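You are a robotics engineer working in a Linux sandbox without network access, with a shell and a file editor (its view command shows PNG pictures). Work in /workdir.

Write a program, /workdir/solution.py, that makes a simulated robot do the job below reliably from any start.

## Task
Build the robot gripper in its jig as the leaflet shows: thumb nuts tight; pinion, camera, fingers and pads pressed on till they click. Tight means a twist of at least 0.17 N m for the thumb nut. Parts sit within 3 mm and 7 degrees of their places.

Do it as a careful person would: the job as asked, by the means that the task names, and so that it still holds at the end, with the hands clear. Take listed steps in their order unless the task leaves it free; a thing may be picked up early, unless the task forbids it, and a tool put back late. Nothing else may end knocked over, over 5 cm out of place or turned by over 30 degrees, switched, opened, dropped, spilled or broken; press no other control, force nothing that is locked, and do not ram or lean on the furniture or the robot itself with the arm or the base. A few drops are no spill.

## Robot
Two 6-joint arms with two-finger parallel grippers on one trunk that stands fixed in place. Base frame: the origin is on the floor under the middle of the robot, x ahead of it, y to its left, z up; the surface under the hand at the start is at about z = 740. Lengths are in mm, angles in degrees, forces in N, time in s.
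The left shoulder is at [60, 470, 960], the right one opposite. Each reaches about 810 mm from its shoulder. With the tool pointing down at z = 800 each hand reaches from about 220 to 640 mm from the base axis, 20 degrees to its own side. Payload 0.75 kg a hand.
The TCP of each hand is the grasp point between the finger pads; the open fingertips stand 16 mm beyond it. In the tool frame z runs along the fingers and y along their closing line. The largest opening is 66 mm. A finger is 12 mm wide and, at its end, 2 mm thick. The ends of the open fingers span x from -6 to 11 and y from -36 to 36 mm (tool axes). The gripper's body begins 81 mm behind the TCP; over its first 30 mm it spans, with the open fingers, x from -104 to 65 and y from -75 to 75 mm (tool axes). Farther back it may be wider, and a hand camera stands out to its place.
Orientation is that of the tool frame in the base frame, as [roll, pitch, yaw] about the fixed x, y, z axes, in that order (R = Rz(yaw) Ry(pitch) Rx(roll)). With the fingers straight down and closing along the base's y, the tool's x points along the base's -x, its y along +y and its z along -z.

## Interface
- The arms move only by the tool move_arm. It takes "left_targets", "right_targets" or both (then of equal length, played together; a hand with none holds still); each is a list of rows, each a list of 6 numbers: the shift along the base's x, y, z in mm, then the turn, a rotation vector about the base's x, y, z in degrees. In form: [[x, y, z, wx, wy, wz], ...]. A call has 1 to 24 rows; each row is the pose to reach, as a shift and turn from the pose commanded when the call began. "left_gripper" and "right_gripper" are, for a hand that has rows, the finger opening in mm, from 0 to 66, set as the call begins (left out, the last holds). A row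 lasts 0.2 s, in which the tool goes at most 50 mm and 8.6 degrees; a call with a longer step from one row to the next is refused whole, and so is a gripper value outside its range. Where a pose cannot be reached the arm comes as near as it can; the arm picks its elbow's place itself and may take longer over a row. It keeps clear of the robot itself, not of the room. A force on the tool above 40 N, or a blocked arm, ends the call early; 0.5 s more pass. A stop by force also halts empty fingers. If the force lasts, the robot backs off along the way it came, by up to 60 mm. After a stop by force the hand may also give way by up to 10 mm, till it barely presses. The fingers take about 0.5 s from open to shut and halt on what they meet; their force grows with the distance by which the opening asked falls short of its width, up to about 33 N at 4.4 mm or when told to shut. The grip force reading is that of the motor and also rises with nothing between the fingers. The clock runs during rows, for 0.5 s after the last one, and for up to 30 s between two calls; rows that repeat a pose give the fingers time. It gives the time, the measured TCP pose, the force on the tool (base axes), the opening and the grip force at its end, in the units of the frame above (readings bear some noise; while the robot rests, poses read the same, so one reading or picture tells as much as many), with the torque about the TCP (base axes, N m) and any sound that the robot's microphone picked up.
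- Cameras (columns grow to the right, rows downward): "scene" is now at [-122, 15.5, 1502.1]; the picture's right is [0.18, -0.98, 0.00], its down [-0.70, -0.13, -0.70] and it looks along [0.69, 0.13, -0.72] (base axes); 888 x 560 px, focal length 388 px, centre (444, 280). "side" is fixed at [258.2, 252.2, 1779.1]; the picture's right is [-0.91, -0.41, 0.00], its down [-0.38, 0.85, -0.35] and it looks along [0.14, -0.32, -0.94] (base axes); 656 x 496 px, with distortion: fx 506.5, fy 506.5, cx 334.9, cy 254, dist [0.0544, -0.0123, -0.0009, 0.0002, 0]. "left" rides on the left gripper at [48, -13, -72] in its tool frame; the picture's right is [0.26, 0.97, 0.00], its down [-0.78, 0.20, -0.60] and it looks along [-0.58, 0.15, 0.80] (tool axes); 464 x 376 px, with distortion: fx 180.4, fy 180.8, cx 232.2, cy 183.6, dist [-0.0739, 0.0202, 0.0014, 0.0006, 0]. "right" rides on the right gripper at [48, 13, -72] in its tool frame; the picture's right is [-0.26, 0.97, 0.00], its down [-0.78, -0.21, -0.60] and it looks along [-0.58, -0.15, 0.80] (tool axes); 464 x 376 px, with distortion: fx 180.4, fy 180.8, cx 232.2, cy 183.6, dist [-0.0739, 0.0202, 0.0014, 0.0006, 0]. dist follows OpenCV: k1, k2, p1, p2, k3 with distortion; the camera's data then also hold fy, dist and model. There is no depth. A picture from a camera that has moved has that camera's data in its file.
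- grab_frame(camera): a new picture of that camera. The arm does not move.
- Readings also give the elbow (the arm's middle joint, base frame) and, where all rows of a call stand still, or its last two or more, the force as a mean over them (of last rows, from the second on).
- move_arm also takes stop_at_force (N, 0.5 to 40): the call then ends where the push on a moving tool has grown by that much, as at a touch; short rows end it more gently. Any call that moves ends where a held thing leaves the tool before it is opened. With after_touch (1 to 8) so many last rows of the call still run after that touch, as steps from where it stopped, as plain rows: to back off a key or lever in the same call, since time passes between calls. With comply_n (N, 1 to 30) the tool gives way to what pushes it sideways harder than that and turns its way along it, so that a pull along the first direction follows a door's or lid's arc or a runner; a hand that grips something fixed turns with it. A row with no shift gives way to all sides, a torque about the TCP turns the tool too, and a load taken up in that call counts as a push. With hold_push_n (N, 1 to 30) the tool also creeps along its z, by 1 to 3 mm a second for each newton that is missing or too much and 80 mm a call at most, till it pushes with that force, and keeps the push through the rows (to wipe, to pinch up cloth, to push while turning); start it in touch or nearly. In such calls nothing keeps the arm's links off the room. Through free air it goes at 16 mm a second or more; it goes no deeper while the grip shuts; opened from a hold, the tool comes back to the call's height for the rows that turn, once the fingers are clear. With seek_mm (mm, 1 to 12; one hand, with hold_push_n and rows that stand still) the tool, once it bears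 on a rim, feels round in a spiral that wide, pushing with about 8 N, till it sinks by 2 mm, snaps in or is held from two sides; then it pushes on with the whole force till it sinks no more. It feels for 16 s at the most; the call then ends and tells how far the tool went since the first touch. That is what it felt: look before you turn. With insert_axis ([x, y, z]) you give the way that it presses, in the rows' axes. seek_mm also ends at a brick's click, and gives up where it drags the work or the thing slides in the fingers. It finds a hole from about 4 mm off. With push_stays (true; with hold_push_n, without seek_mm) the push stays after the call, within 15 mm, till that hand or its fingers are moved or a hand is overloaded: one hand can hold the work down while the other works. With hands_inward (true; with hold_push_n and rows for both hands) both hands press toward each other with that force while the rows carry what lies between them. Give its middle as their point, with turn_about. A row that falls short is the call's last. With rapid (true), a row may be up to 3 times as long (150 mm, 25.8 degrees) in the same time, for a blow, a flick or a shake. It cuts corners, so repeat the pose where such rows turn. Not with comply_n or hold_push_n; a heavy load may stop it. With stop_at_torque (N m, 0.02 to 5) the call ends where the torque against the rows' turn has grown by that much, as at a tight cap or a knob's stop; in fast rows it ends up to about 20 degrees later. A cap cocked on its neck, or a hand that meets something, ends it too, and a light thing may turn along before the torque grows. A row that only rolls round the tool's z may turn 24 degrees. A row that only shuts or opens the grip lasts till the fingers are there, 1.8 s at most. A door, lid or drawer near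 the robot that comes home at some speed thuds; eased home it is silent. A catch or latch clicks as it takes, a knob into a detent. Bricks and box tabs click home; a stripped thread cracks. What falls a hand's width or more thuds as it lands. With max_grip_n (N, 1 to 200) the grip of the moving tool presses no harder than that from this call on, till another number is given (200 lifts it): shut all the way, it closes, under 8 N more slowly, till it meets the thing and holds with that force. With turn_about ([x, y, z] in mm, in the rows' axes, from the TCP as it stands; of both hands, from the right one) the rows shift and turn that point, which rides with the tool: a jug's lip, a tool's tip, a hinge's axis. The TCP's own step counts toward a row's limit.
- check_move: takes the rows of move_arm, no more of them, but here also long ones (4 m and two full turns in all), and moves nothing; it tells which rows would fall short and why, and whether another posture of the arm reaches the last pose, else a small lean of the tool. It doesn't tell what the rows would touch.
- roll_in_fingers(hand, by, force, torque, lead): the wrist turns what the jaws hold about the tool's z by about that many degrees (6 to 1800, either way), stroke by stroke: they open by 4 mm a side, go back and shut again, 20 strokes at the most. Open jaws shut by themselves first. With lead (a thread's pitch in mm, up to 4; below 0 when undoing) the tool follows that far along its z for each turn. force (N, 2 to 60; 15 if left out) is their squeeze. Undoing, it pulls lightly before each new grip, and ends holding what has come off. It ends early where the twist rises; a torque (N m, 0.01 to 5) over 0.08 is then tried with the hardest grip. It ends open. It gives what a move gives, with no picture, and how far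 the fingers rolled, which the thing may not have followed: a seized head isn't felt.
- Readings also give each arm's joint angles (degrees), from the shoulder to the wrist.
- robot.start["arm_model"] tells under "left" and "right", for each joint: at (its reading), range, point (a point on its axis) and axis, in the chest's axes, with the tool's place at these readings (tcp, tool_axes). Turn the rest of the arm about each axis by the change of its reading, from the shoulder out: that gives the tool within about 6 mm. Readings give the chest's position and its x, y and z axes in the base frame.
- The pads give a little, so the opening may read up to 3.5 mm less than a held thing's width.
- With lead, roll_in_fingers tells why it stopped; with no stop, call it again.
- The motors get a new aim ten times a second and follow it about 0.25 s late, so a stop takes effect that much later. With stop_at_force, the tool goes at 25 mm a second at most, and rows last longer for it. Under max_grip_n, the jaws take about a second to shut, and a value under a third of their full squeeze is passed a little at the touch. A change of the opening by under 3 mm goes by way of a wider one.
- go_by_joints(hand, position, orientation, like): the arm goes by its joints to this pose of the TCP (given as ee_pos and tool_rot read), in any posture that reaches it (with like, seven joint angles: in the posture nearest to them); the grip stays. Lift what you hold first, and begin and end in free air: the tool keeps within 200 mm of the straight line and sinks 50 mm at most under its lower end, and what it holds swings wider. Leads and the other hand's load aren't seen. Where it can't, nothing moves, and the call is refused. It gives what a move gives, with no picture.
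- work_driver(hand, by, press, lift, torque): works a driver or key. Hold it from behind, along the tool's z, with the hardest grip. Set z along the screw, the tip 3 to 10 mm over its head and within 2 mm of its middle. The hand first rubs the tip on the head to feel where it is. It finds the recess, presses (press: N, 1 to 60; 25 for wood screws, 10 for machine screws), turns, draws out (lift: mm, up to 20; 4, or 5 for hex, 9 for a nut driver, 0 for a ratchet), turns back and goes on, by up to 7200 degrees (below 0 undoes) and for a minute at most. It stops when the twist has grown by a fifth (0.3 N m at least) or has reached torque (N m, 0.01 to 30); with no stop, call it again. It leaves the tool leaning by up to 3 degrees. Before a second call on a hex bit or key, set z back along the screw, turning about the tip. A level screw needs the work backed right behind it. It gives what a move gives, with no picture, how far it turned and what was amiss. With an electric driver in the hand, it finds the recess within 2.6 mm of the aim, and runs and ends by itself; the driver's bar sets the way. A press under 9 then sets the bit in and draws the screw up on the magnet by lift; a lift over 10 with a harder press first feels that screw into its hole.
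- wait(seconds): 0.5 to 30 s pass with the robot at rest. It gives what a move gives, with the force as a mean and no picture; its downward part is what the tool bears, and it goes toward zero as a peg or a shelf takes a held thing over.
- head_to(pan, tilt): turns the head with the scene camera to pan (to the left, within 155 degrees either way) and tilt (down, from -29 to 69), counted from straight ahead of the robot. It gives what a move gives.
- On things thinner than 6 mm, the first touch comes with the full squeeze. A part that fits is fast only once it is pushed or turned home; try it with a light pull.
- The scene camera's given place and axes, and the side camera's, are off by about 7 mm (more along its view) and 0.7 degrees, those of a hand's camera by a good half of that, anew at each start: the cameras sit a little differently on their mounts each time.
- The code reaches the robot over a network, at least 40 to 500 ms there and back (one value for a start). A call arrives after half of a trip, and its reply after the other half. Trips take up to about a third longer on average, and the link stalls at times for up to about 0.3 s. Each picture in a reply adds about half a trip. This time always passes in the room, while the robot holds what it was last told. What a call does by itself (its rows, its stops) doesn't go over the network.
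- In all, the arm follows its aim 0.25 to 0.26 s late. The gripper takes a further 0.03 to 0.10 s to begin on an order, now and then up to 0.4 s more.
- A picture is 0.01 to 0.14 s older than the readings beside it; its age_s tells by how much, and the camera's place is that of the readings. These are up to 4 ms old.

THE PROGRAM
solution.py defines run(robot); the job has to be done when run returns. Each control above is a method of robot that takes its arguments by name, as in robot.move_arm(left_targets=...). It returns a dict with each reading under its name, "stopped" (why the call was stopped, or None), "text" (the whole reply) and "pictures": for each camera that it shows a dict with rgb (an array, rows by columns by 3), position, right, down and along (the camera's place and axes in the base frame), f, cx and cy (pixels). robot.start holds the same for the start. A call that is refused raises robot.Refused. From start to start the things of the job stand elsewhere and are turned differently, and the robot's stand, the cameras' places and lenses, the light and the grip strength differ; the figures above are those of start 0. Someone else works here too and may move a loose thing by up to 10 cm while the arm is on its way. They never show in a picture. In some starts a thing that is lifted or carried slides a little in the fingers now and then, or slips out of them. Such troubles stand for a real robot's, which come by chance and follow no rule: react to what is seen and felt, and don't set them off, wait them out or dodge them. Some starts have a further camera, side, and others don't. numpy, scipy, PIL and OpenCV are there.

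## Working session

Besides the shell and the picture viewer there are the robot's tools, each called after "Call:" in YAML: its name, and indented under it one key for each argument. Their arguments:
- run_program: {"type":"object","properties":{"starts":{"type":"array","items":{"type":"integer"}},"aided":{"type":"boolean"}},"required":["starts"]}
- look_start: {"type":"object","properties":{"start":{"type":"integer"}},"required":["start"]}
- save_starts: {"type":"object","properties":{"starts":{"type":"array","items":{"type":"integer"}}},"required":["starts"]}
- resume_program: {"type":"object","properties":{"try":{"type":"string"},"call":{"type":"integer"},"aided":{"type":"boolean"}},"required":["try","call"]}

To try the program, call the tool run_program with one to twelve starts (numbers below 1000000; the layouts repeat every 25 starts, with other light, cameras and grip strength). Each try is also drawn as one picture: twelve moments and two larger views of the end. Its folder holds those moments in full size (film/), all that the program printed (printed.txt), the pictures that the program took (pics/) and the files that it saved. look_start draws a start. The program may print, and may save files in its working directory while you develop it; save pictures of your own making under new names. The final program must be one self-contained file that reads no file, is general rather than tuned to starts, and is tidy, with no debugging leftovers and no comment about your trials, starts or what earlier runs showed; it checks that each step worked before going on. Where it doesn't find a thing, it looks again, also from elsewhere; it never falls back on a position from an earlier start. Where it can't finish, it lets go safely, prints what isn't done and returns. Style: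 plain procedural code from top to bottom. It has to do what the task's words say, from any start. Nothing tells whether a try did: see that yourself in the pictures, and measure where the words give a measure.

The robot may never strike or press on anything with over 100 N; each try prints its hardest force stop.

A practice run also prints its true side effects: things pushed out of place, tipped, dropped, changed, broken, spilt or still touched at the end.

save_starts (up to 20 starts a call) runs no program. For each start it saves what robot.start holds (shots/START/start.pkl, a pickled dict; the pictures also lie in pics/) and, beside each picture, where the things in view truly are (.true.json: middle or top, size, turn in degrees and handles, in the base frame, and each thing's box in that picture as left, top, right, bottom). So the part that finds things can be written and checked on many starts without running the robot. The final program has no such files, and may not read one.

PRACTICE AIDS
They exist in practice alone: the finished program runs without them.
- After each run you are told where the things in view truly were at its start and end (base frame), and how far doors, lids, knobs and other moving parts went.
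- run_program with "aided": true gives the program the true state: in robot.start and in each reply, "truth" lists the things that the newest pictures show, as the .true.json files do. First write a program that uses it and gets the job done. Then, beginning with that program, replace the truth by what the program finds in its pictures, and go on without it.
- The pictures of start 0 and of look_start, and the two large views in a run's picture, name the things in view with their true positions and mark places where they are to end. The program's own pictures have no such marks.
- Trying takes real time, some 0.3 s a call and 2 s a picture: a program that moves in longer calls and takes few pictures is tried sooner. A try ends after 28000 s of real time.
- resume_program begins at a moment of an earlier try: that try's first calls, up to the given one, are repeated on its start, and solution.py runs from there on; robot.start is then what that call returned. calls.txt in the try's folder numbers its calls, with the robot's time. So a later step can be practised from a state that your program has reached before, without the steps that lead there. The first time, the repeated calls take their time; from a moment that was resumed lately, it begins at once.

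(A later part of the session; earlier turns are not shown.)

```bash
cd /workdir && cat dev/src/a_geom.py dev/src/b_shapes.py
```

```text
"""Builds the robot gripper in its jig, step by step as the leaflet shows."""
import contextlib
import functools
import itertools
from types import SimpleNamespace

import cv2
import numpy as np
from scipy.linalg import block_diag
from scipy.spatial import ConvexHull
from scipy.spatial.transform import Rotation


class Record(SimpleNamespace):
    """Named fields; two records are equal only if they are the same one."""
    __eq__, __ne__, __hash__ = object.__eq__, object.__ne__, object.__hash__


class Trouble(Exception):
    """A step did not work."""


class NoGrip(Trouble):
    """No hand can get at a part."""


class NoWay(Trouble):
    """There is no clear way for an arm."""


# ---------------------------------------------------------------- poses

UP = np.array([0.0, 0.0, 1.0])
DEG = np.pi / 180


def unit(v):
    return v / (np.linalg.norm(v, axis=-1, keepdims=True) + 1e-12)


def dot(a, b):
    return np.einsum("...i,...i->...", a, b)


def turn(x, y, z):
    """Rotation matrix of a rotation vector in degrees."""
    return cv2.Rodrigues(np.array([x, y, z], float) * DEG)[0]


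def turn_vector(R):
    return Rotation.from_matrix(R).as_rotvec(degrees=True)


def frame(position=(0, 0, 0), R=np.eye(3)):
    T = np.eye(4)
    T[:3, :3], T[:3, 3] = R, position
    return T


def standing(x, y, z, yaw=0.0):
    return frame((x, y, z), turn(0, 0, yaw))


def inverse(T):
    return frame(-T[:3, :3].T @ T[:3, 3], T[:3, :3].T)


def apply(T, points):
    return np.asarray(points, float) @ T[:3, :3].T + T[:3, 3]


def raised(T, height):
    return frame(T[:3, 3] + height * UP, T[:3, :3])


def nudged(T, step):
    """T after a shift and a turn about its own origin, both in base axes."""
    return frame(T[:3, 3] + step[:3], turn(*step[3:]) @ T[:3, :3])


def offset(A, B):
    """The step that takes pose A to pose B."""
    return np.r_[B[:3, 3] - A[:3, 3], turn_vector(B[:3, :3] @ A[:3, :3].T)]


def distance(A, B):
    return np.linalg.norm(A[:3, 3] - B[:3, 3])


def yaw_of(T):
    return np.arctan2(T[1, 0] - T[0, 1], T[0, 0] + T[1, 1]) / DEG


def tilt_of(T):
    return np.arccos(np.clip(T[2, 2], -1, 1)) / DEG


def wrap(angle, period=360.0):
    return (angle + period / 2) % period - period / 2


# ---------------------------------------------------------------- shapes made of convex solids

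def rect(x0, x1, y0, y1, z):
    return np.array([[x0, y0, z], [x1, y0, z], [x1, y1, z], [x0, y1, z]], float)


def ring(radius, z, x=0.0, y=0.0, sides=16):
    a = (np.arange(sides) + 0.5) * 2 * np.pi / sides
    radius = radius * 2 / (1 + np.cos(np.pi / sides))
    return np.c_[x + radius * np.cos(a), y + radius * np.sin(a), np.full(sides, float(z))]


def box(stuff, x0, x1, y0, y1, z0, z1, fillet=0.0):
    return stuff, np.vstack([rect(x0, x1, y0, y1, z0), rect(x0, x1, y0, y1, z1)]), fillet


def lathe(stuff, profile, x=0.0, y=0.0):
    sides = 20 if max(r for r, _ in profile) > 5 else 12
    return stuff, np.vstack([ring(r, z, x, y, sides) for r, z in profile]), 0.0


def faces_and_edges(points):
    hull = ConvexHull(points)
    planes, face = [], []
    for equation in hull.equations:
        same = [k for k, plane in enumerate(planes) if plane[:3] @ equation[:3] > 0.99999]
        face.append(same[0] if same else len(planes))
        if not same:
            planes.append(equation)
    edges = [(*sorted(set(hull.simplices[i]) & set(hull.simplices[j])), planes[face[i]][:3], planes[face[j]][:3])
             for i, around in enumerate(hull.neighbors) for j in around if face[i] < face[j]]
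    return np.array(planes), edges


def gaps(shape, points):
    """Distance of points from each solid of a shape, below zero inside."""
    return np.maximum.reduceat(points @ shape.planes[:, :3].T + shape.planes[:, 3], shape.first, axis=1)


def make_shape(solids, rims=(), spacing=2.0):
    """Planes and edge samples of convex solids; rims are outlines of holes in faces that look up."""
    planes, edges, corners = [], [], []
    for number, (_, points, fillet) in enumerate(solids):
        own_planes, own_edges = faces_and_edges(points)
        planes.append(own_planes)
        edges += [(len(corners) + a, len(corners) + b, n, m, fillet, number) for a, b, n, m in own_edges]
        corners += list(points)
    for rim in rims:
        edges += [(len(corners) + k, len(corners) + (k + 1) % len(rim), UP, UP, 0.0, -1) for k in range(len(rim))]
        corners += list(rim)
    corners, samples = np.array(corners), []
    for edge in edges:
        length = np.linalg.norm(corners[edge[0]] - corners[edge[1]])
        count = max(1, round(length / (spacing if length > 45 else min(spacing, 2.5))))
        samples += [(*edge, (k + 0.5) / count, length / count) for k in range(count)]
    a, b, n, m, fillet, owner, share, length = map(np.array, zip(*samples))
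    middle = (corners.min(0) + corners.max(0)) / 2
    shape = Record(solids=solids, planes=np.vstack(planes), first=np.cumsum([0] + [len(p) for p in planes[:-1]]),
                   corners=corners, middle=middle, radius=np.linalg.norm(corners - middle, axis=1).max())
    at = corners[a] + share[:, None] * (corners[b] - corners[a])
    along = unit(corners[b] - corners[a])

    # An edge along which two solids of one stuff lie flush does not show.
    a_round = (np.arange(8) + 0.5) * np.pi / 4
    probes = at[:, None] + 0.15 * (np.cos(a_round)[:, None] * n[:, None]
                                   + np.sin(a_round)[:, None] * np.cross(along, n)[:, None])
    inside = (gaps(shape, probes.reshape(-1, 3)) < 0).reshape(len(at), 8, -1)
    stuffs = np.array([solid[0] for solid in solids])
    alike = (inside & (stuffs[owner][:, None] == stuffs)[:, None]).any(2).sum(1)
    shared = inside.any(1).sum(1) > 1
    keep = (owner < 0) | ~((shared & (alike == 4)) | inside.any(2).all(1))
    smooth = (owner >= 0) & (dot(n, m) > 0.85)
    fields = dict(at=at, along=along, n=n, m=m, fillet=fillet * ~shared, smooth=smooth, length=length,
                  owner=owner, a=a, b=b, share=share)
    shape.edges = Record(**{key: value[keep] for key, value in fields.items()})

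    # Probes are the points by which a shape is painted and tested for room.
    spread = (owner >= 0) & (np.linalg.norm(corners[b] - corners[a], axis=1) > 6) & (np.arange(len(at)) % 2 == 0)
    shape.probes = np.vstack([solid[1] for solid in solids] + [at[spread]])
    owners = np.r_[np.repeat(np.arange(len(solids)), [len(solid[1]) for solid in solids]), owner[spread]]
    shape.members = [np.flatnonzero(owners == number) for number in range(len(solids))]
    return shape


def least_gap(shape, points, cap):
    points = points[(abs(points - shape.middle) < shape.corners.max(0) - shape.middle + cap).all(1)]
    return min(gaps(shape, points).min(), cap) if len(points) else cap


def clearance(shape, T, bodies, cap):
    """The least gap between a shape at a pose and some bodies, but no more than cap."""
    gap, middle = cap, apply(T, shape.middle)
    for body in bodies:
        if np.linalg.norm(apply(body.T, body.shape.middle) - middle) < shape.radius + body.shape.radius + cap:
            between = inverse(body.T) @ T
            gap = min(gap, least_gap(body.shape, apply(between, shape.probes), cap),
                      least_gap(shape, apply(inverse(between), body.shape.probes), cap))
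    return gap


def cast(shape, T, eye, targets, grow=0.0):
    """Where rays from eye through targets enter a shape, as a share of the way there, and which solid."""
    origin = (eye - T[:3, 3]) @ T[:3, :3]
    rays = (targets - eye) @ T[:3, :3]
    share, which = np.full(len(rays), np.inf), np.zeros(len(rays), int)
    towards = shape.middle - origin
    near = towards @ towards - np.maximum(unit(rays) @ towards, 0) ** 2 < (shape.radius + abs(grow)) ** 2
    if near.any():
        normals = shape.planes[:, :3]
        height = (normals @ origin + shape.planes[:, 3] - grow).astype(np.float32)[:, None]
        slope = (normals @ rays[near].T + 1e-9).astype(np.float32)
        t = -height / slope
        enter = np.maximum.reduceat(np.where(slope < 0, t, -np.inf), shape.first)
        leave = np.minimum.reduceat(np.where(slope > 0, t, np.inf), shape.first)
        enter[(enter > leave) | (enter < 0)] = np.inf
        share[near], which[near] = enter.min(0), enter.argmin(0)
    return share, which


# ---------------------------------------------------------------- the robot's hand, the jig and the parts

def finger_solids(opening):
    blade = [(x, y, 15.8) for x in (8.25, -1.6) for y in (0.1, 2.0)]
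    blade += [(-27.5, 7.3, -57), (20.6, 6.1, -45), (-27.5, 28.5, -57), (20.6, 28.5, -45)]
    knuckle = [(17.5 + 9.9 * np.sin(a), y, -50 + 9.9 * np.cos(a)) for a in np.arange(-10, 170, 15) * DEG for y in (6.3, 26.6)]
    root = [(x, y, z) for x in (-18.7, 20.7) for y in (7.7, 24.5) for z in (-57, -85)]
    return [("robot", (np.array(points) + [0, opening / 2, 0]) * [1, side, 1], 0.0)
            for side in (-1, 1) for points in (blade, knuckle, root)]


def palm_solids(side):
    block = apply(frame((-81, 0, -104), turn(0, 25, 0)), box("", -21, 21, -22, 22, -24, 0)[1])
    camera = apply(frame((55, 15 * side, -82), turn(0, 0, 15 * side) @ turn(0, -37, 0)), box("", -9, 9, -9, 9, -9, 9)[1])
    return [box("robot", -23, 24, -70, 70, -100, -81), box("robot", -62, 45, -30, 30, -135, -100),
            lathe("robot", [(38, -200), (38, -135)]), ("robot", block, 0.0), ("robot", camera, 0.0)]


def forearm_model():
    return [lathe("robot", [(35, -350), (58, -320), (46, -230), (46, 15), (25, 42)])], []


def jig_model():
    solids = [box("wood", -115, 115, -55.2, 55.2, 0, 7)]
    solids += [box("wood", 85.6 * s, 97.5 * s, -20, 20, 7, 22.8) for s in (-1, 1)]
    solids += [box("wood", 48.2 * s, 76 * s, 29.5 * t, 41.5 * t, 7, 22.8) for s in (-1, 1) for t in (-1, 1)]
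    return solids, []


def housing_model():
    solids = [box("grey", -84.8, 84.8, -28.9, 28.9, 0, 36)]
    solids += [lathe("steel", [(2.9, 36), (2.9, 79), (2.3, 79.6)], x) for x in (-72, 72)]
    return solids, [rect(26.35, 41.65, -19.5, 19.5, 36), rect(-30.65, 10.65, -10.45, 10.45, 36),
                    rect(-59.55, -40.45, -16.5, 16.5, 36)]


def leaflet_model():
    sheet = [(0, y, z) for y in (-212, 212) for z in (2, 305)] + [(110, 0, 150)]
    return [("paper", np.array(sheet) @ turn(0, 30, 0).T, 0.0)], []


def frustum(stuff, x, y, levels, shift=0.0):
    """A block of half widths x and y, drawn in by some millimetres at each of its levels."""
    return stuff, np.vstack([rect(shift - x + d, shift + x - d, d - y, y - d, z) for d, z in levels]), 0.0


def pack_model(stuff, x, y):
    return [frustum(stuff, x, y, [(1.1, 0), (0, 1.1), (0, 39.4)])], []


def servo_model():
    return [frustum("black", 19.85, 9.85, [(0.8, 0), (0, 0.8), (0, 8.8)]), box("red", -19.85, 19.85, -9.85, 9.85, 8.8, 28.6),
            box("black", -19.85, 19.85, -9.85, 9.85, 28.6, 39), lathe("black", [(5.6, 39), (5.6, 44.4)], 10),
            lathe("brass", [(2.85, 44.4), (2.85, 53.9), (2.05, 54.9)], 10)], []


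def deck_model():
    solids = [box("white", -84.9, 84.9, -28.9, 28.9, 0, 11.5)]
    solids += [lathe("steel", [(2.4, 11.5), (2.4, 21.5), (1.9, 22)], 0, y) for y in (-23.45, 23.45)]
    for s, t in itertools.product((-1, 1), (-1, 1)):
        solids += [box("white", 14.2 * s, 51.8 * s, 17.8 * t, 20.15 * t, 11.5, 16.25),
                   box("white", 13.2 * s, 19.8 * s, 6.05 * t, 8.35 * t, 11.5, 16.25)]
    return solids, [ring(6.4, 11.5), ring(3.7, 11.5, -72), ring(3.7, 11.5, 72)]


def cover_model():
    solids = [box("steel", -84.8, 84.8, -28.75, 28.75, 0, 7), lathe("steel", [(2.95, 7), (2.95, 14.3), (2.4, 14.9)])]
    return solids, [ring(3.8, 7, x) for x in (-72, 72)] + [rect(24.4 * s, 51.6 * s, -5.9, 5.9, 7) for s in (-1, 1)]


def tube_model(stuff, radius, height, bore):
    return [lathe(stuff, [(radius, 0.1), (radius, height)])], [ring(bore, height, sides=12)]


def rack_model(stuff):
    return [box(stuff, -62.85, -7.05, 9.3, 16.9, 0, 11.9), box(stuff, -7.05, 6.95, -6.9, 16.9, 0, 11.9),
            box(stuff, -5, 5, -5, 5, 11.9, 32.3)], []


def camera_model():
    return [lathe("black", [(11.8, 0.2), (11.8, 13.8)]), lathe("black", [(7.25, 13.8), (7.25, 19)])], []


def nut_model():
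    return [lathe("brass", [(7.45, 0), (7.45, 11.8)]), lathe("brass", [(11.7, 11.8), (11.7, 21.8)])], [ring(2.85, 21.8, sides=12)]


def finger_model(stuff):
    slope = np.vstack([rect(-10.8, 10.7, -10.5, 10.5, 16), rect(-10.8, 2.7, -10.5, 10.5, 39.9)])
    return [box(stuff, -10.8, 10.8, -10.75, 10.75, 0, 16, 1.0), (stuff, slope, 1.0),
            box(stuff, -8.65, -0.7, -7.95, 7.95, 39.9, 59.2)], []


def pad_model(stuff):
    a = (np.arange(12) + 0.5) * np.pi / 6
    x, y = 4.8 * np.sign(np.cos(a)) + 3.28 * np.cos(a), 8.8 * np.sign(np.sin(a)) + 3.28 * np.sin(a)
    return [(stuff, np.vstack([np.c_[x, y, np.full(12, z)] for z in (0.2, 25.9)]), 1.0)], []


MODELS = {"jig": jig_model(), "housing": housing_model(), "deck": deck_model(), "cover": cover_model(),
          "battery": pack_model("yellow", 9, 15.95), "controller": pack_model("green", 7, 18.9), "servo": servo_model(),
          "pinion": tube_model("brass", 9.0, 10.9, 2.95), "roller": tube_model("steel", 6.1, 11, 2.6),
          "spacer": tube_model("black", 7.75, 12.7, 3.2), "palm camera": camera_model(), "thumb nut": nut_model(),
          "blue rack": rack_model("blue"), "orange rack": rack_model("orange"),
          "blue finger": finger_model("blue"), "orange finger": finger_model("orange"),
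          "blue pad": pad_model("blue"), "orange pad": pad_model("orange"), "leaflet": leaflet_model(),
          "left palm": (palm_solids(-1), []), "right palm": (palm_solids(1), []), "forearm": forearm_model()}


# The turn about its upright axis after which a part is the same again; 0 for round parts.
SYMMETRY = {"pinion": 0, "roller": 0, "spacer": 0, "palm camera": 0, "thumb nut": 0, "battery": 180, "controller": 180,
            "deck": 180, "cover": 180, "blue pad": 180, "orange pad": 180}


@functools.cache
def shape_of(kind):
    return make_shape(*MODELS[kind])


@functools.cache
def fingers_shape(opening):
    return make_shape(finger_solids(opening))


@functools.cache
def rests_of(kind):
    """The poses in which a part can rest with its middle over the origin, upright first."""
    shape = shape_of(kind)
    hulls = [ConvexHull(solid[1]) for solid in shape.solids]
    centre = np.average([hull.points.mean(0) for hull in hulls], 0, [hull.volume for hull in hulls])
    planes = faces_and_edges(shape.corners)[0]
    feet = centre - (planes @ np.r_[centre, 1])[:, None] * planes[:, :3]
    downs = planes[(np.c_[feet, np.ones(len(feet))] @ planes.T).max(1) < 1e-3, :3]
    if SYMMETRY.get(kind) == 0:
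        downs = [-UP, np.array([1.0, 0, 0])] + [UP] * (len(shape.solids) > 1)
    elif kind in SYMMETRY:
        downs = downs[downs @ [1, 0.1, 0] > -0.01]
    rests = []
    for down in sorted(downs, key=lambda d: d[2]):
        R = Rotation.align_vectors([-UP], [down])[0].as_matrix()
        heights = shape.corners @ R[2]
        foot = shape.corners[heights < heights.min() + 0.3]
        if SYMMETRY.get(kind) == 0 or np.linalg.svd(foot - foot.mean(0))[1][1] > 4:
            rests.append(frame((*-(R @ shape.middle)[:2], -heights.min()), R))
    return rests
```

```bash
cd /workdir && cat dev/src/c_vision.py dev/src/d_world.py
```

```text
# ---------------------------------------------------------------- pictures

def make_view(picture):
    """A picture with its lens, its camera's pose and its brightness and hue channels."""
    axes = np.array([picture["right"], picture["down"], picture["along"]], float).T
    rgb = np.ascontiguousarray(picture["rgb"])
    return Record(rgb=rgb, soft=cv2.GaussianBlur(rgb.astype(np.float32), (0, 0), 0.6), distances=None, colours=None,
                  T=frame(picture["position"], Rotation.from_matrix(axes).as_matrix()),
                  f=np.array([picture["f"], picture.get("fy", picture["f"])], float),
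                  c=np.array([picture["cx"], picture["cy"]], float) - PIXEL_SHIFT,
                  dist=np.array(picture.get("dist", np.zeros(5)), float))


PIXEL_SHIFT = 0.5


def project(view, points):
    """Pixels and depths of points."""
    local = (points - view.T[:3, 3]) @ view.T[:3, :3]
    depth = np.maximum(local[..., 2], 1.0)
    x, y = np.clip(local[..., 0] / depth, -3, 3), np.clip(local[..., 1] / depth, -3, 3)
    k1, k2, p1, p2, _ = view.dist
    r = np.minimum(x * x + y * y, 4.0)
    gain = 1 + r * (k1 + r * k2)
    bent = np.stack([x * gain + 2 * p1 * x * y + p2 * (r + 2 * x * x),
                     y * gain + p1 * (r + 2 * y * y) + 2 * p2 * x * y], -1)
    return bent * view.f + view.c, depth


def sight_lines(view, pixels):
    bent = (np.asarray(pixels, float).reshape(-1, 1, 2) - view.c) / view.f
    flat = cv2.undistortPoints(bent, np.eye(3), view.dist).reshape(-1, 2)
    return np.c_[flat, np.ones(len(flat))] @ view.T[:3, :3].T


def on_level(view, pixels, z):
    lines, eye = sight_lines(view, pixels), view.T[:3, 3]
    return eye + lines * ((z - eye[2]) / np.minimum(lines[:, 2:], -1e-3))


def in_picture(view, pixels, border=3):
    rows, columns = view.rgb.shape[:2]
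    return (pixels >= border).all(-1) & (pixels[..., 0] < columns - 1 - border) & (pixels[..., 1] < rows - 1 - border)


def sample(image, pixels):
    pixels = pixels.astype(np.float32)
    return cv2.remap(image, pixels[..., 0], pixels[..., 1], cv2.INTER_LINEAR, borderMode=cv2.BORDER_REPLICATE)


def unhidden(view, points, bodies, own=None):
    eye = view.T[:3, 3]
    limit = 1 - 0.6 / np.linalg.norm(points - eye, axis=1)
    free = np.ones(len(points), bool)
    for body in bodies:
        if free.any():
            free[free] = cast(body.shape, body.T, eye, points[free], -0.08 if body is own else body.halo)[0] > limit[free]
    return free


def pixel_slopes(view, points, pixels):
    """How the pixels of points move per millimetre along each base axis."""
    return (project(view, points[:, None] + 0.01 * np.eye(3))[0] - pixels[:, None]) / 0.01


def outline(view, body, bodies, shown=None):
    """The edge samples of a body that a view shows, or those that it is known to show."""
    edges, T = body.shape.edges, body.T
    sight = unit(apply(inverse(T), view.T[:3, 3]) - edges.at)
    face_n, face_m = dot(edges.n, sight), dot(edges.m, sight)
    contour = (face_n > 0) != (face_m > 0)
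    index = np.flatnonzero(contour | (~edges.smooth & (np.minimum(face_n, face_m) > 0.1)))
    if shown is not None:
        index, bodies = shown, []
    n, m, along = edges.n[index], edges.m[index], edges.along[index]
    side = unit(np.cross(along, sight[index]))
    side *= np.where(dot(side, n + m) < 0, -1, 1)[:, None]
    bulge = np.where(contour[index, None], side, unit(n + m)) - (n + m) / (1 + dot(n, m))[:, None]
    points = apply(T, edges.at[index] + edges.fillet[index, None] * bulge)
    pixels, depth = project(view, points)
    keep = in_picture(view, pixels) & (depth > 15)
    keep[keep] = unhidden(view, apply(T, edges.at[index[keep]]), bodies, body)
    if body.kind == "hand":
        keep &= np.isinf(cast(body.shape, T, view.T[:3, 3], apply(T, edges.at[index] + 0.2 * side))[0])
    index, points, pixels = index[keep], points[keep], pixels[keep]
    slopes = pixel_slopes(view, points, pixels)
    tangent = np.einsum("ni,nij->nj", along[keep] @ T[:3, :3].T, slopes)
    normal = unit(tangent)[:, ::-1] * [1, -1]
    normal *= np.where(dot(normal, np.einsum("ni,nij->nj", side[keep] @ T[:3, :3].T, slopes)) < 0, -1, 1)[:, None]
    return Record(index=index, points=points, pixels=pixels, normal=normal, slopes=slopes,
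                  length=np.linalg.norm(tangent, axis=1) * edges.length[index], contour=contour[index])


def find_edges(view, line, reach):
    """For each sample: how far along its normal the picture has an edge, and how clear that is."""
    steps = np.arange(-reach - 1.5, reach + 1.6, 0.5)
    tangent = line.normal[:, ::-1] * [1, -1] * np.clip(line.length / 3, 0.7, 2.0)[:, None]
    across = line.pixels[:, None] + steps[:, None] * line.normal[:, None]
    colours = sum(sample(view.soft, across + k * tangent[:, None]) for k in (-1, 0, 1)) / 3
    slope = np.linalg.norm(colours[:, 2:] - colours[:, :-2], axis=2)
    slope = (slope[:, 2:] + 2 * slope[:, 1:-1] + slope[:, :-2]) / 4
    before, here, after = slope[:, :-2], slope[:, 1:-1], slope[:, 2:]
    noise = 3.0 + 0.025 * colours.mean((1, 2))[:, None]
    clear = here ** 2 / (here ** 2 + noise ** 2)
    merit = ((here >= before) & (here > after)) * clear * here ** 0.4 * np.exp(-0.8 * (steps[3:-3] / reach) ** 2)
    best = np.arange(len(merit)), merit.argmax(1)
    bend = np.minimum(before[best] - 2 * here[best] + after[best], -1e-6)
    found = steps[3:-3][best[1]] + np.clip(0.25 * (before[best] - after[best]) / bend, -0.25, 0.25)
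    return found, (merit[best] > 0) * clear[best] ** 2


def lever(points, pivot, slopes):
    """Pixel motion per step (mm, degrees) of a pose that carries the points."""
    return np.concatenate([slopes, np.cross((points - pivot)[:, :, None], slopes, axis=1) * DEG], axis=1)


def edge_distances(view):
    """For eight edge directions, each pixel's distance from the nearest edge that runs so, in eighths."""
    if view.distances is None:
        image = 16 * np.sqrt(cv2.GaussianBlur(view.soft, (0, 0), 0.8) + 6)
        dx, dy = cv2.Sobel(image, -1, 1, 0), cv2.Sobel(image, -1, 0, 1)
        xx, yy, xy = dot(dx, dx), dot(dy, dy), dot(dx, dy)
        angle, strength = np.arctan2(2 * xy, xx - yy) / 2, 8 * np.hypot(xx - yy, 2 * xy) ** 0.5
        floor = max(2.6 * np.median(strength[::3, ::3]), 150)
        edge = cv2.Canny((strength * np.cos(angle)).astype(np.int16), (strength * np.sin(angle)).astype(np.int16),
                         floor, 1.8 * floor, L2gradient=True) > 0
        distances = np.array([
            cv2.distanceTransform((~(edge & (abs(wrap(angle / DEG - 22.5 * k, 180)) < 24))).astype(np.uint8), cv2.DIST_L2, 3)
            for k in range(8)]).clip(0, 31)
        view.distances = np.rint(8 * distances).astype(np.uint8)
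    return view.distances


def match(view, line, poses, blur):
    """How well an outline meets the picture's edges after each of many rigid motions, from 0 to 1."""
    points = line.points @ poses[:, :3, :3].transpose(0, 2, 1) + poses[:, None, :3, 3]
    pixels = project(view, points)[0]
    shown = in_picture(view, pixels, 1)
    column, row = np.rint(pixels * shown[..., None]).astype(int).transpose(2, 0, 1)
    direction = np.rint(np.arctan2(line.normal[:, 1], line.normal[:, 0]) * 8 / np.pi).astype(int) % 8
    near = 1 / (1 + (edge_distances(view)[direction, row, column] / np.float32(8 * blur)) ** 2)
    return np.where(shown, near, 0.3).mean(1)


def motions(steps, pivot):
    """Rigid motions that shift by steps[:, :3] and turn by steps[:, 3:] about a pivot."""
    poses = np.tile(np.eye(4), (len(steps), 1, 1))
    poses[:, :3, :3] = Rotation.from_rotvec(steps[:, 3:] * DEG).as_matrix()
    poses[:, :3, 3] = pivot + steps[:, :3] - poses[:, :3, :3] @ pivot
    return poses


def search(view, line, spread):
    """The rigid motion of a body, within a spread, that best lays its outline on the picture."""
    picked = np.searchsorted(np.cumsum(line.length), (np.arange(80) + 0.5) / 80 * line.length.sum())
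    line = Record(**{key: value[picked] for key, value in vars(line).items()})
    J = np.einsum("nij,nj->ni", lever(line.points, PIVOT, line.slopes), line.normal) @ spread
    effect, axes = np.linalg.eigh(J.T @ J / len(J))
    blur = max(np.sqrt(effect.sum()) / 3, 1.5)
    guesses = RANDOM.normal(size=(int(np.clip(400 * blur, 400, 2500)), 6))
    while True:
        fit = match(view, line, motions(guesses @ spread.T, PIVOT), min(blur, 6.0))
        order = np.argsort(0.004 * dot(guesses, guesses) - fit)[:max(len(guesses) // 12, 20)]
        if blur < 1.3:
            return motions(guesses[order[:1]] @ spread.T, PIVOT)[0]
        blur *= 0.72
        jitter = RANDOM.normal(size=(len(order), 9, 6)) / np.sqrt(4 + 2.5 * abs(effect) / blur ** 2) @ axes.T
        jitter[:, 0] = 0
        guesses = (guesses[order, None] + jitter).reshape(-1, 6)


RANDOM = np.random.default_rng(0)


# ---------------------------------------------------------------- the arms' geometry

SHOULDERS = {"left": np.array([60.0, 470.0, 960.0]), "right": np.array([60.0, -470.0, 960.0])}
JOINT_SIGNS = {"left": np.array([-1, 1, 1, -1, 1, -1]), "right": np.ones(6)}
LINKS = np.array([305.85, 300.0, 199.74])
ELBOW_BEND = 11.227
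JOINT_LOW = np.array([-170, -95, 33, -168, 7, -169])
JOINT_HIGH = np.array([170, 69.6, 172, 168, 120, 169])
WAY_RANGE = JOINT_LOW - [0, 0, 6, 0, 0, 0], JOINT_HIGH
AIM_RANGE = np.array([[-173, -98, 18, -171, 3, -172], [171.6, 69.8, 173.6, 169.6, 121.6, 170.6]])


def about(axis, degrees):
    """Rotation matrices about the x, y or z axis (0, 1, 2) for one angle or many."""
    angle = np.asarray(degrees, float) * DEG
    i, j = (axis + 1) % 3, (axis + 2) % 3
    R = np.zeros(angle.shape + (3, 3))
    R[..., axis, axis] = 1
    R[..., i, i] = R[..., j, j] = np.cos(angle)
    R[..., j, i], R[..., i, j] = np.sin(angle), -np.sin(angle)
    return R


def chain(hand, q, links=LINKS):
    """The tool's pose, the places of shoulder, elbow, wrist and TCP, and the six joint axes."""
    waist = about(2, q[0])
    forearm = waist @ about(1, q[1] + q[2])
    rolled = forearm @ about(2, q[3])
    tool = rolled @ about(1, q[4]) @ about(2, q[5])
    ways = np.array([waist @ about(1, q[1] + ELBOW_BEND)[:, 2], forearm[:, 2], tool[:, 2]])
    places = np.cumsum(np.vstack([SHOULDERS[hand], ways * links[:, None]]), axis=0)
    return frame(places[3], tool), places, np.array([UP, waist[:, 1], waist[:, 1], ways[1], rolled[:, 1], ways[2]])


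def solve_joints(hand, T, links=LINKS):
    """Joint angles for one tool pose or many; out of reach, the elbow comes out nearly straight."""
    wrist = T[..., :3, 3] - T[..., :3, 2] * links[2] - SHOULDERS[hand]
    bend = np.arccos(np.clip((dot(wrist, wrist) - links[0] ** 2 - links[1] ** 2) / (2 * links[0] * links[1]), -1, 0.95))
    waist = np.arctan2(wrist[..., 1], wrist[..., 0]) / DEG
    upper = (np.arctan2(np.hypot(wrist[..., 0], wrist[..., 1]), wrist[..., 2])
             - np.arctan2(links[1] * np.sin(bend), links[0] + links[1] * np.cos(bend))) / DEG
    M = np.swapaxes(about(2, waist) @ about(1, upper + bend / DEG), -1, -2) @ T[..., :3, :3]
    return np.stack([waist, upper - ELBOW_BEND, bend / DEG + ELBOW_BEND, np.arctan2(M[..., 1, 2], M[..., 0, 2]) / DEG,
                     np.arccos(np.clip(M[..., 2, 2], -1, 1)) / DEG, np.arctan2(M[..., 2, 1], -M[..., 2, 0]) / DEG], -1)


def jacobian(hand, q, point):
    """The step (mm, degrees) of a point on the tool per degree of each joint."""
    _, places, axes = chain(hand, q)
    return np.c_[np.cross(axes, point - places[[0, 0, 1, 2, 2, 2]]) * DEG, axes].T


def weight_torques(hand, q):
    """Roughly the torque of the arm's own weight about each joint, in N m."""
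    _, places, axes = chain(hand, q)
    lumps = places[:3] + np.diff(places, axis=0) * np.array([[0.7], [0.55], [0.45]])
    return np.array([np.array([8.0, 7.3, 7.0])[link:] @ np.cross(UP, lumps[link:] - places[link]) @ axis / 1000
                     for link, axis in zip((0, 0, 1, 2, 2, 2), axes)])


# ---------------------------------------------------------------- what is known of the world
#
# Every body hangs on a parent: the table, the housing, a tool. One Kalman filter holds how
# unsure each of these poses is, together with each arm's errors: six joint offsets, six
# flexes under its own weight and three link lengths.

TABLE = 740.0
PIVOT = np.array([500.0, 0.0, 780.0])
ARM_ERRORS = [1.2, 1.2, 1.2, 3, 3, 3.5, 0, 0.05, 0.08, 0.3, 0.3, 0, 1, 1, 0.7]
DRIFT = np.array([1.0, 1.0, 1.0, 0.3, 0.3, 0.3])
world = Record()


def new_slot(sigma):
    start = len(world.cov)
    world.cov = block_diag(world.cov, np.diag(np.square(sigma)))
    return slice(start, len(world.cov))


def own_twists(T):
    """Turns a step in a pose's own axes into a shift and a turn about PIVOT."""
    twists = np.zeros((6, 6))
    x, y, z = (T[:3, 3] - PIVOT) * DEG
    twists[:3, :3] = twists[3:, 3:] = T[:3, :3]
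    twists[:3, 3:] = np.array([[0, -z, y], [z, 0, -x], [-y, x, 0]]) @ T[:3, :3]
    return twists


def add_body(kind, parent, local, sigma):
    body = Record(kind=kind, parent=parent, local=local, slot=new_slot(sigma), halo=-0.08,
                  shape=shape_of(kind) if kind in MODELS else None, known=True, built=False)
    world.bodies.append(body)
    refresh()
    return body


def true_joints(arm, q, torques):
    return q + arm.errors[:6] + arm.errors[6:12] * torques


def refresh():
    """Works out each body's pose T, and J, how that pose moves with the filter's state."""
    for body in world.bodies:
        body.T = None
    for arm in world.arms:
        T, arm.places, axes = chain(arm.hand, true_joints(arm, arm.q, arm.torques), LINKS + arm.errors[12:])
        twists = np.c_[np.cross(arm.places[[0, 0, 1, 2, 2, 2]] - PIVOT, axes) * DEG, axes].T
        stretches = np.c_[unit(np.diff(arm.places, axis=0)), np.zeros((3, 3))].T
        arm.T, arm.J = T, np.zeros((6, len(world.cov)))
        arm.J[:, arm.slot] = np.c_[twists, twists * arm.torques, stretches]
    for body in world.bodies:
        work_out(body)


def work_out(body):
    if body.T is not None:
        return
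    if body.parent is None:
        body.T, body.J = body.local, np.zeros((6, len(world.cov)))
    else:
        work_out(body.parent)
        body.T, body.J = body.parent.T @ body.local, body.parent.J.copy()
    body.J[:, body.slot] += own_twists(body.T)


def remember():
    return [body.local for body in world.bodies], [arm.errors for arm in world.arms]


def correct(memory, step):
    """Sets the state to a remembered one plus a step."""
    for body, local in zip(world.bodies, memory[0]):
        own = step[body.slot]
        body.local = local @ frame(own[:3], turn(*own[3:])) if own.any() else local
    for arm, errors in zip(world.arms, memory[1]):
        arm.errors = errors + step[arm.slot]
    refresh()


def save_state():
    return remember(), world.cov.copy()


def load_state(state):
    world.cov = state[1].copy()
    correct(state[0], np.zeros(len(world.cov)))


def loosen(body, sigma, axes=None):
    """Adds doubt about a body's pose, in its own axes or in those of another pose."""
    spread = np.diag(sigma) if axes is None else np.linalg.solve(own_twists(body.T), own_twists(axes)) * sigma
    world.cov[body.slot, body.slot] += spread @ spread.T


def fade(body, kept):
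    world.cov[body.slot] *= kept
    world.cov[:, body.slot] *= kept


def stray(body, home, sigma, kept):
    """Lets a body stray anew within its play about a home; only a share of what was known of it still holds."""
    fade(body, kept)
    loosen(body, np.multiply(sigma, np.sqrt(1 - kept ** 2)))
    body.local = nudged(home, kept * offset(home, body.local))


def suppose(body, parent, T, sigma):
    """Forgets what was known of a body's pose and starts from a guess."""
    body.parent, body.local = parent, T if parent is None else inverse(parent.T) @ T
    fade(body, 0.0)
    loosen(body, sigma)
    refresh()


def hang(body, parent, sigma):
    """Lets a body ride on another parent from now on."""
    change = np.eye(len(world.cov))
    change[body.slot] = np.linalg.solve(own_twists(body.T), body.J - parent.J)
    world.cov = change @ world.cov @ change.T
    body.parent, body.local = parent, inverse(parent.T) @ body.T
    loosen(body, sigma)
    refresh()


def doubt(body, other):
    """Standard deviations of one body's pose against another's, in its own axes."""
    H = np.linalg.solve(own_twists(body.T), body.J - other.J)
    return np.sqrt(np.maximum(dot(H @ world.cov, H), 0))


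def solid_bodies():
    return [body for body in world.bodies if body.shape is not None and body.known]
```

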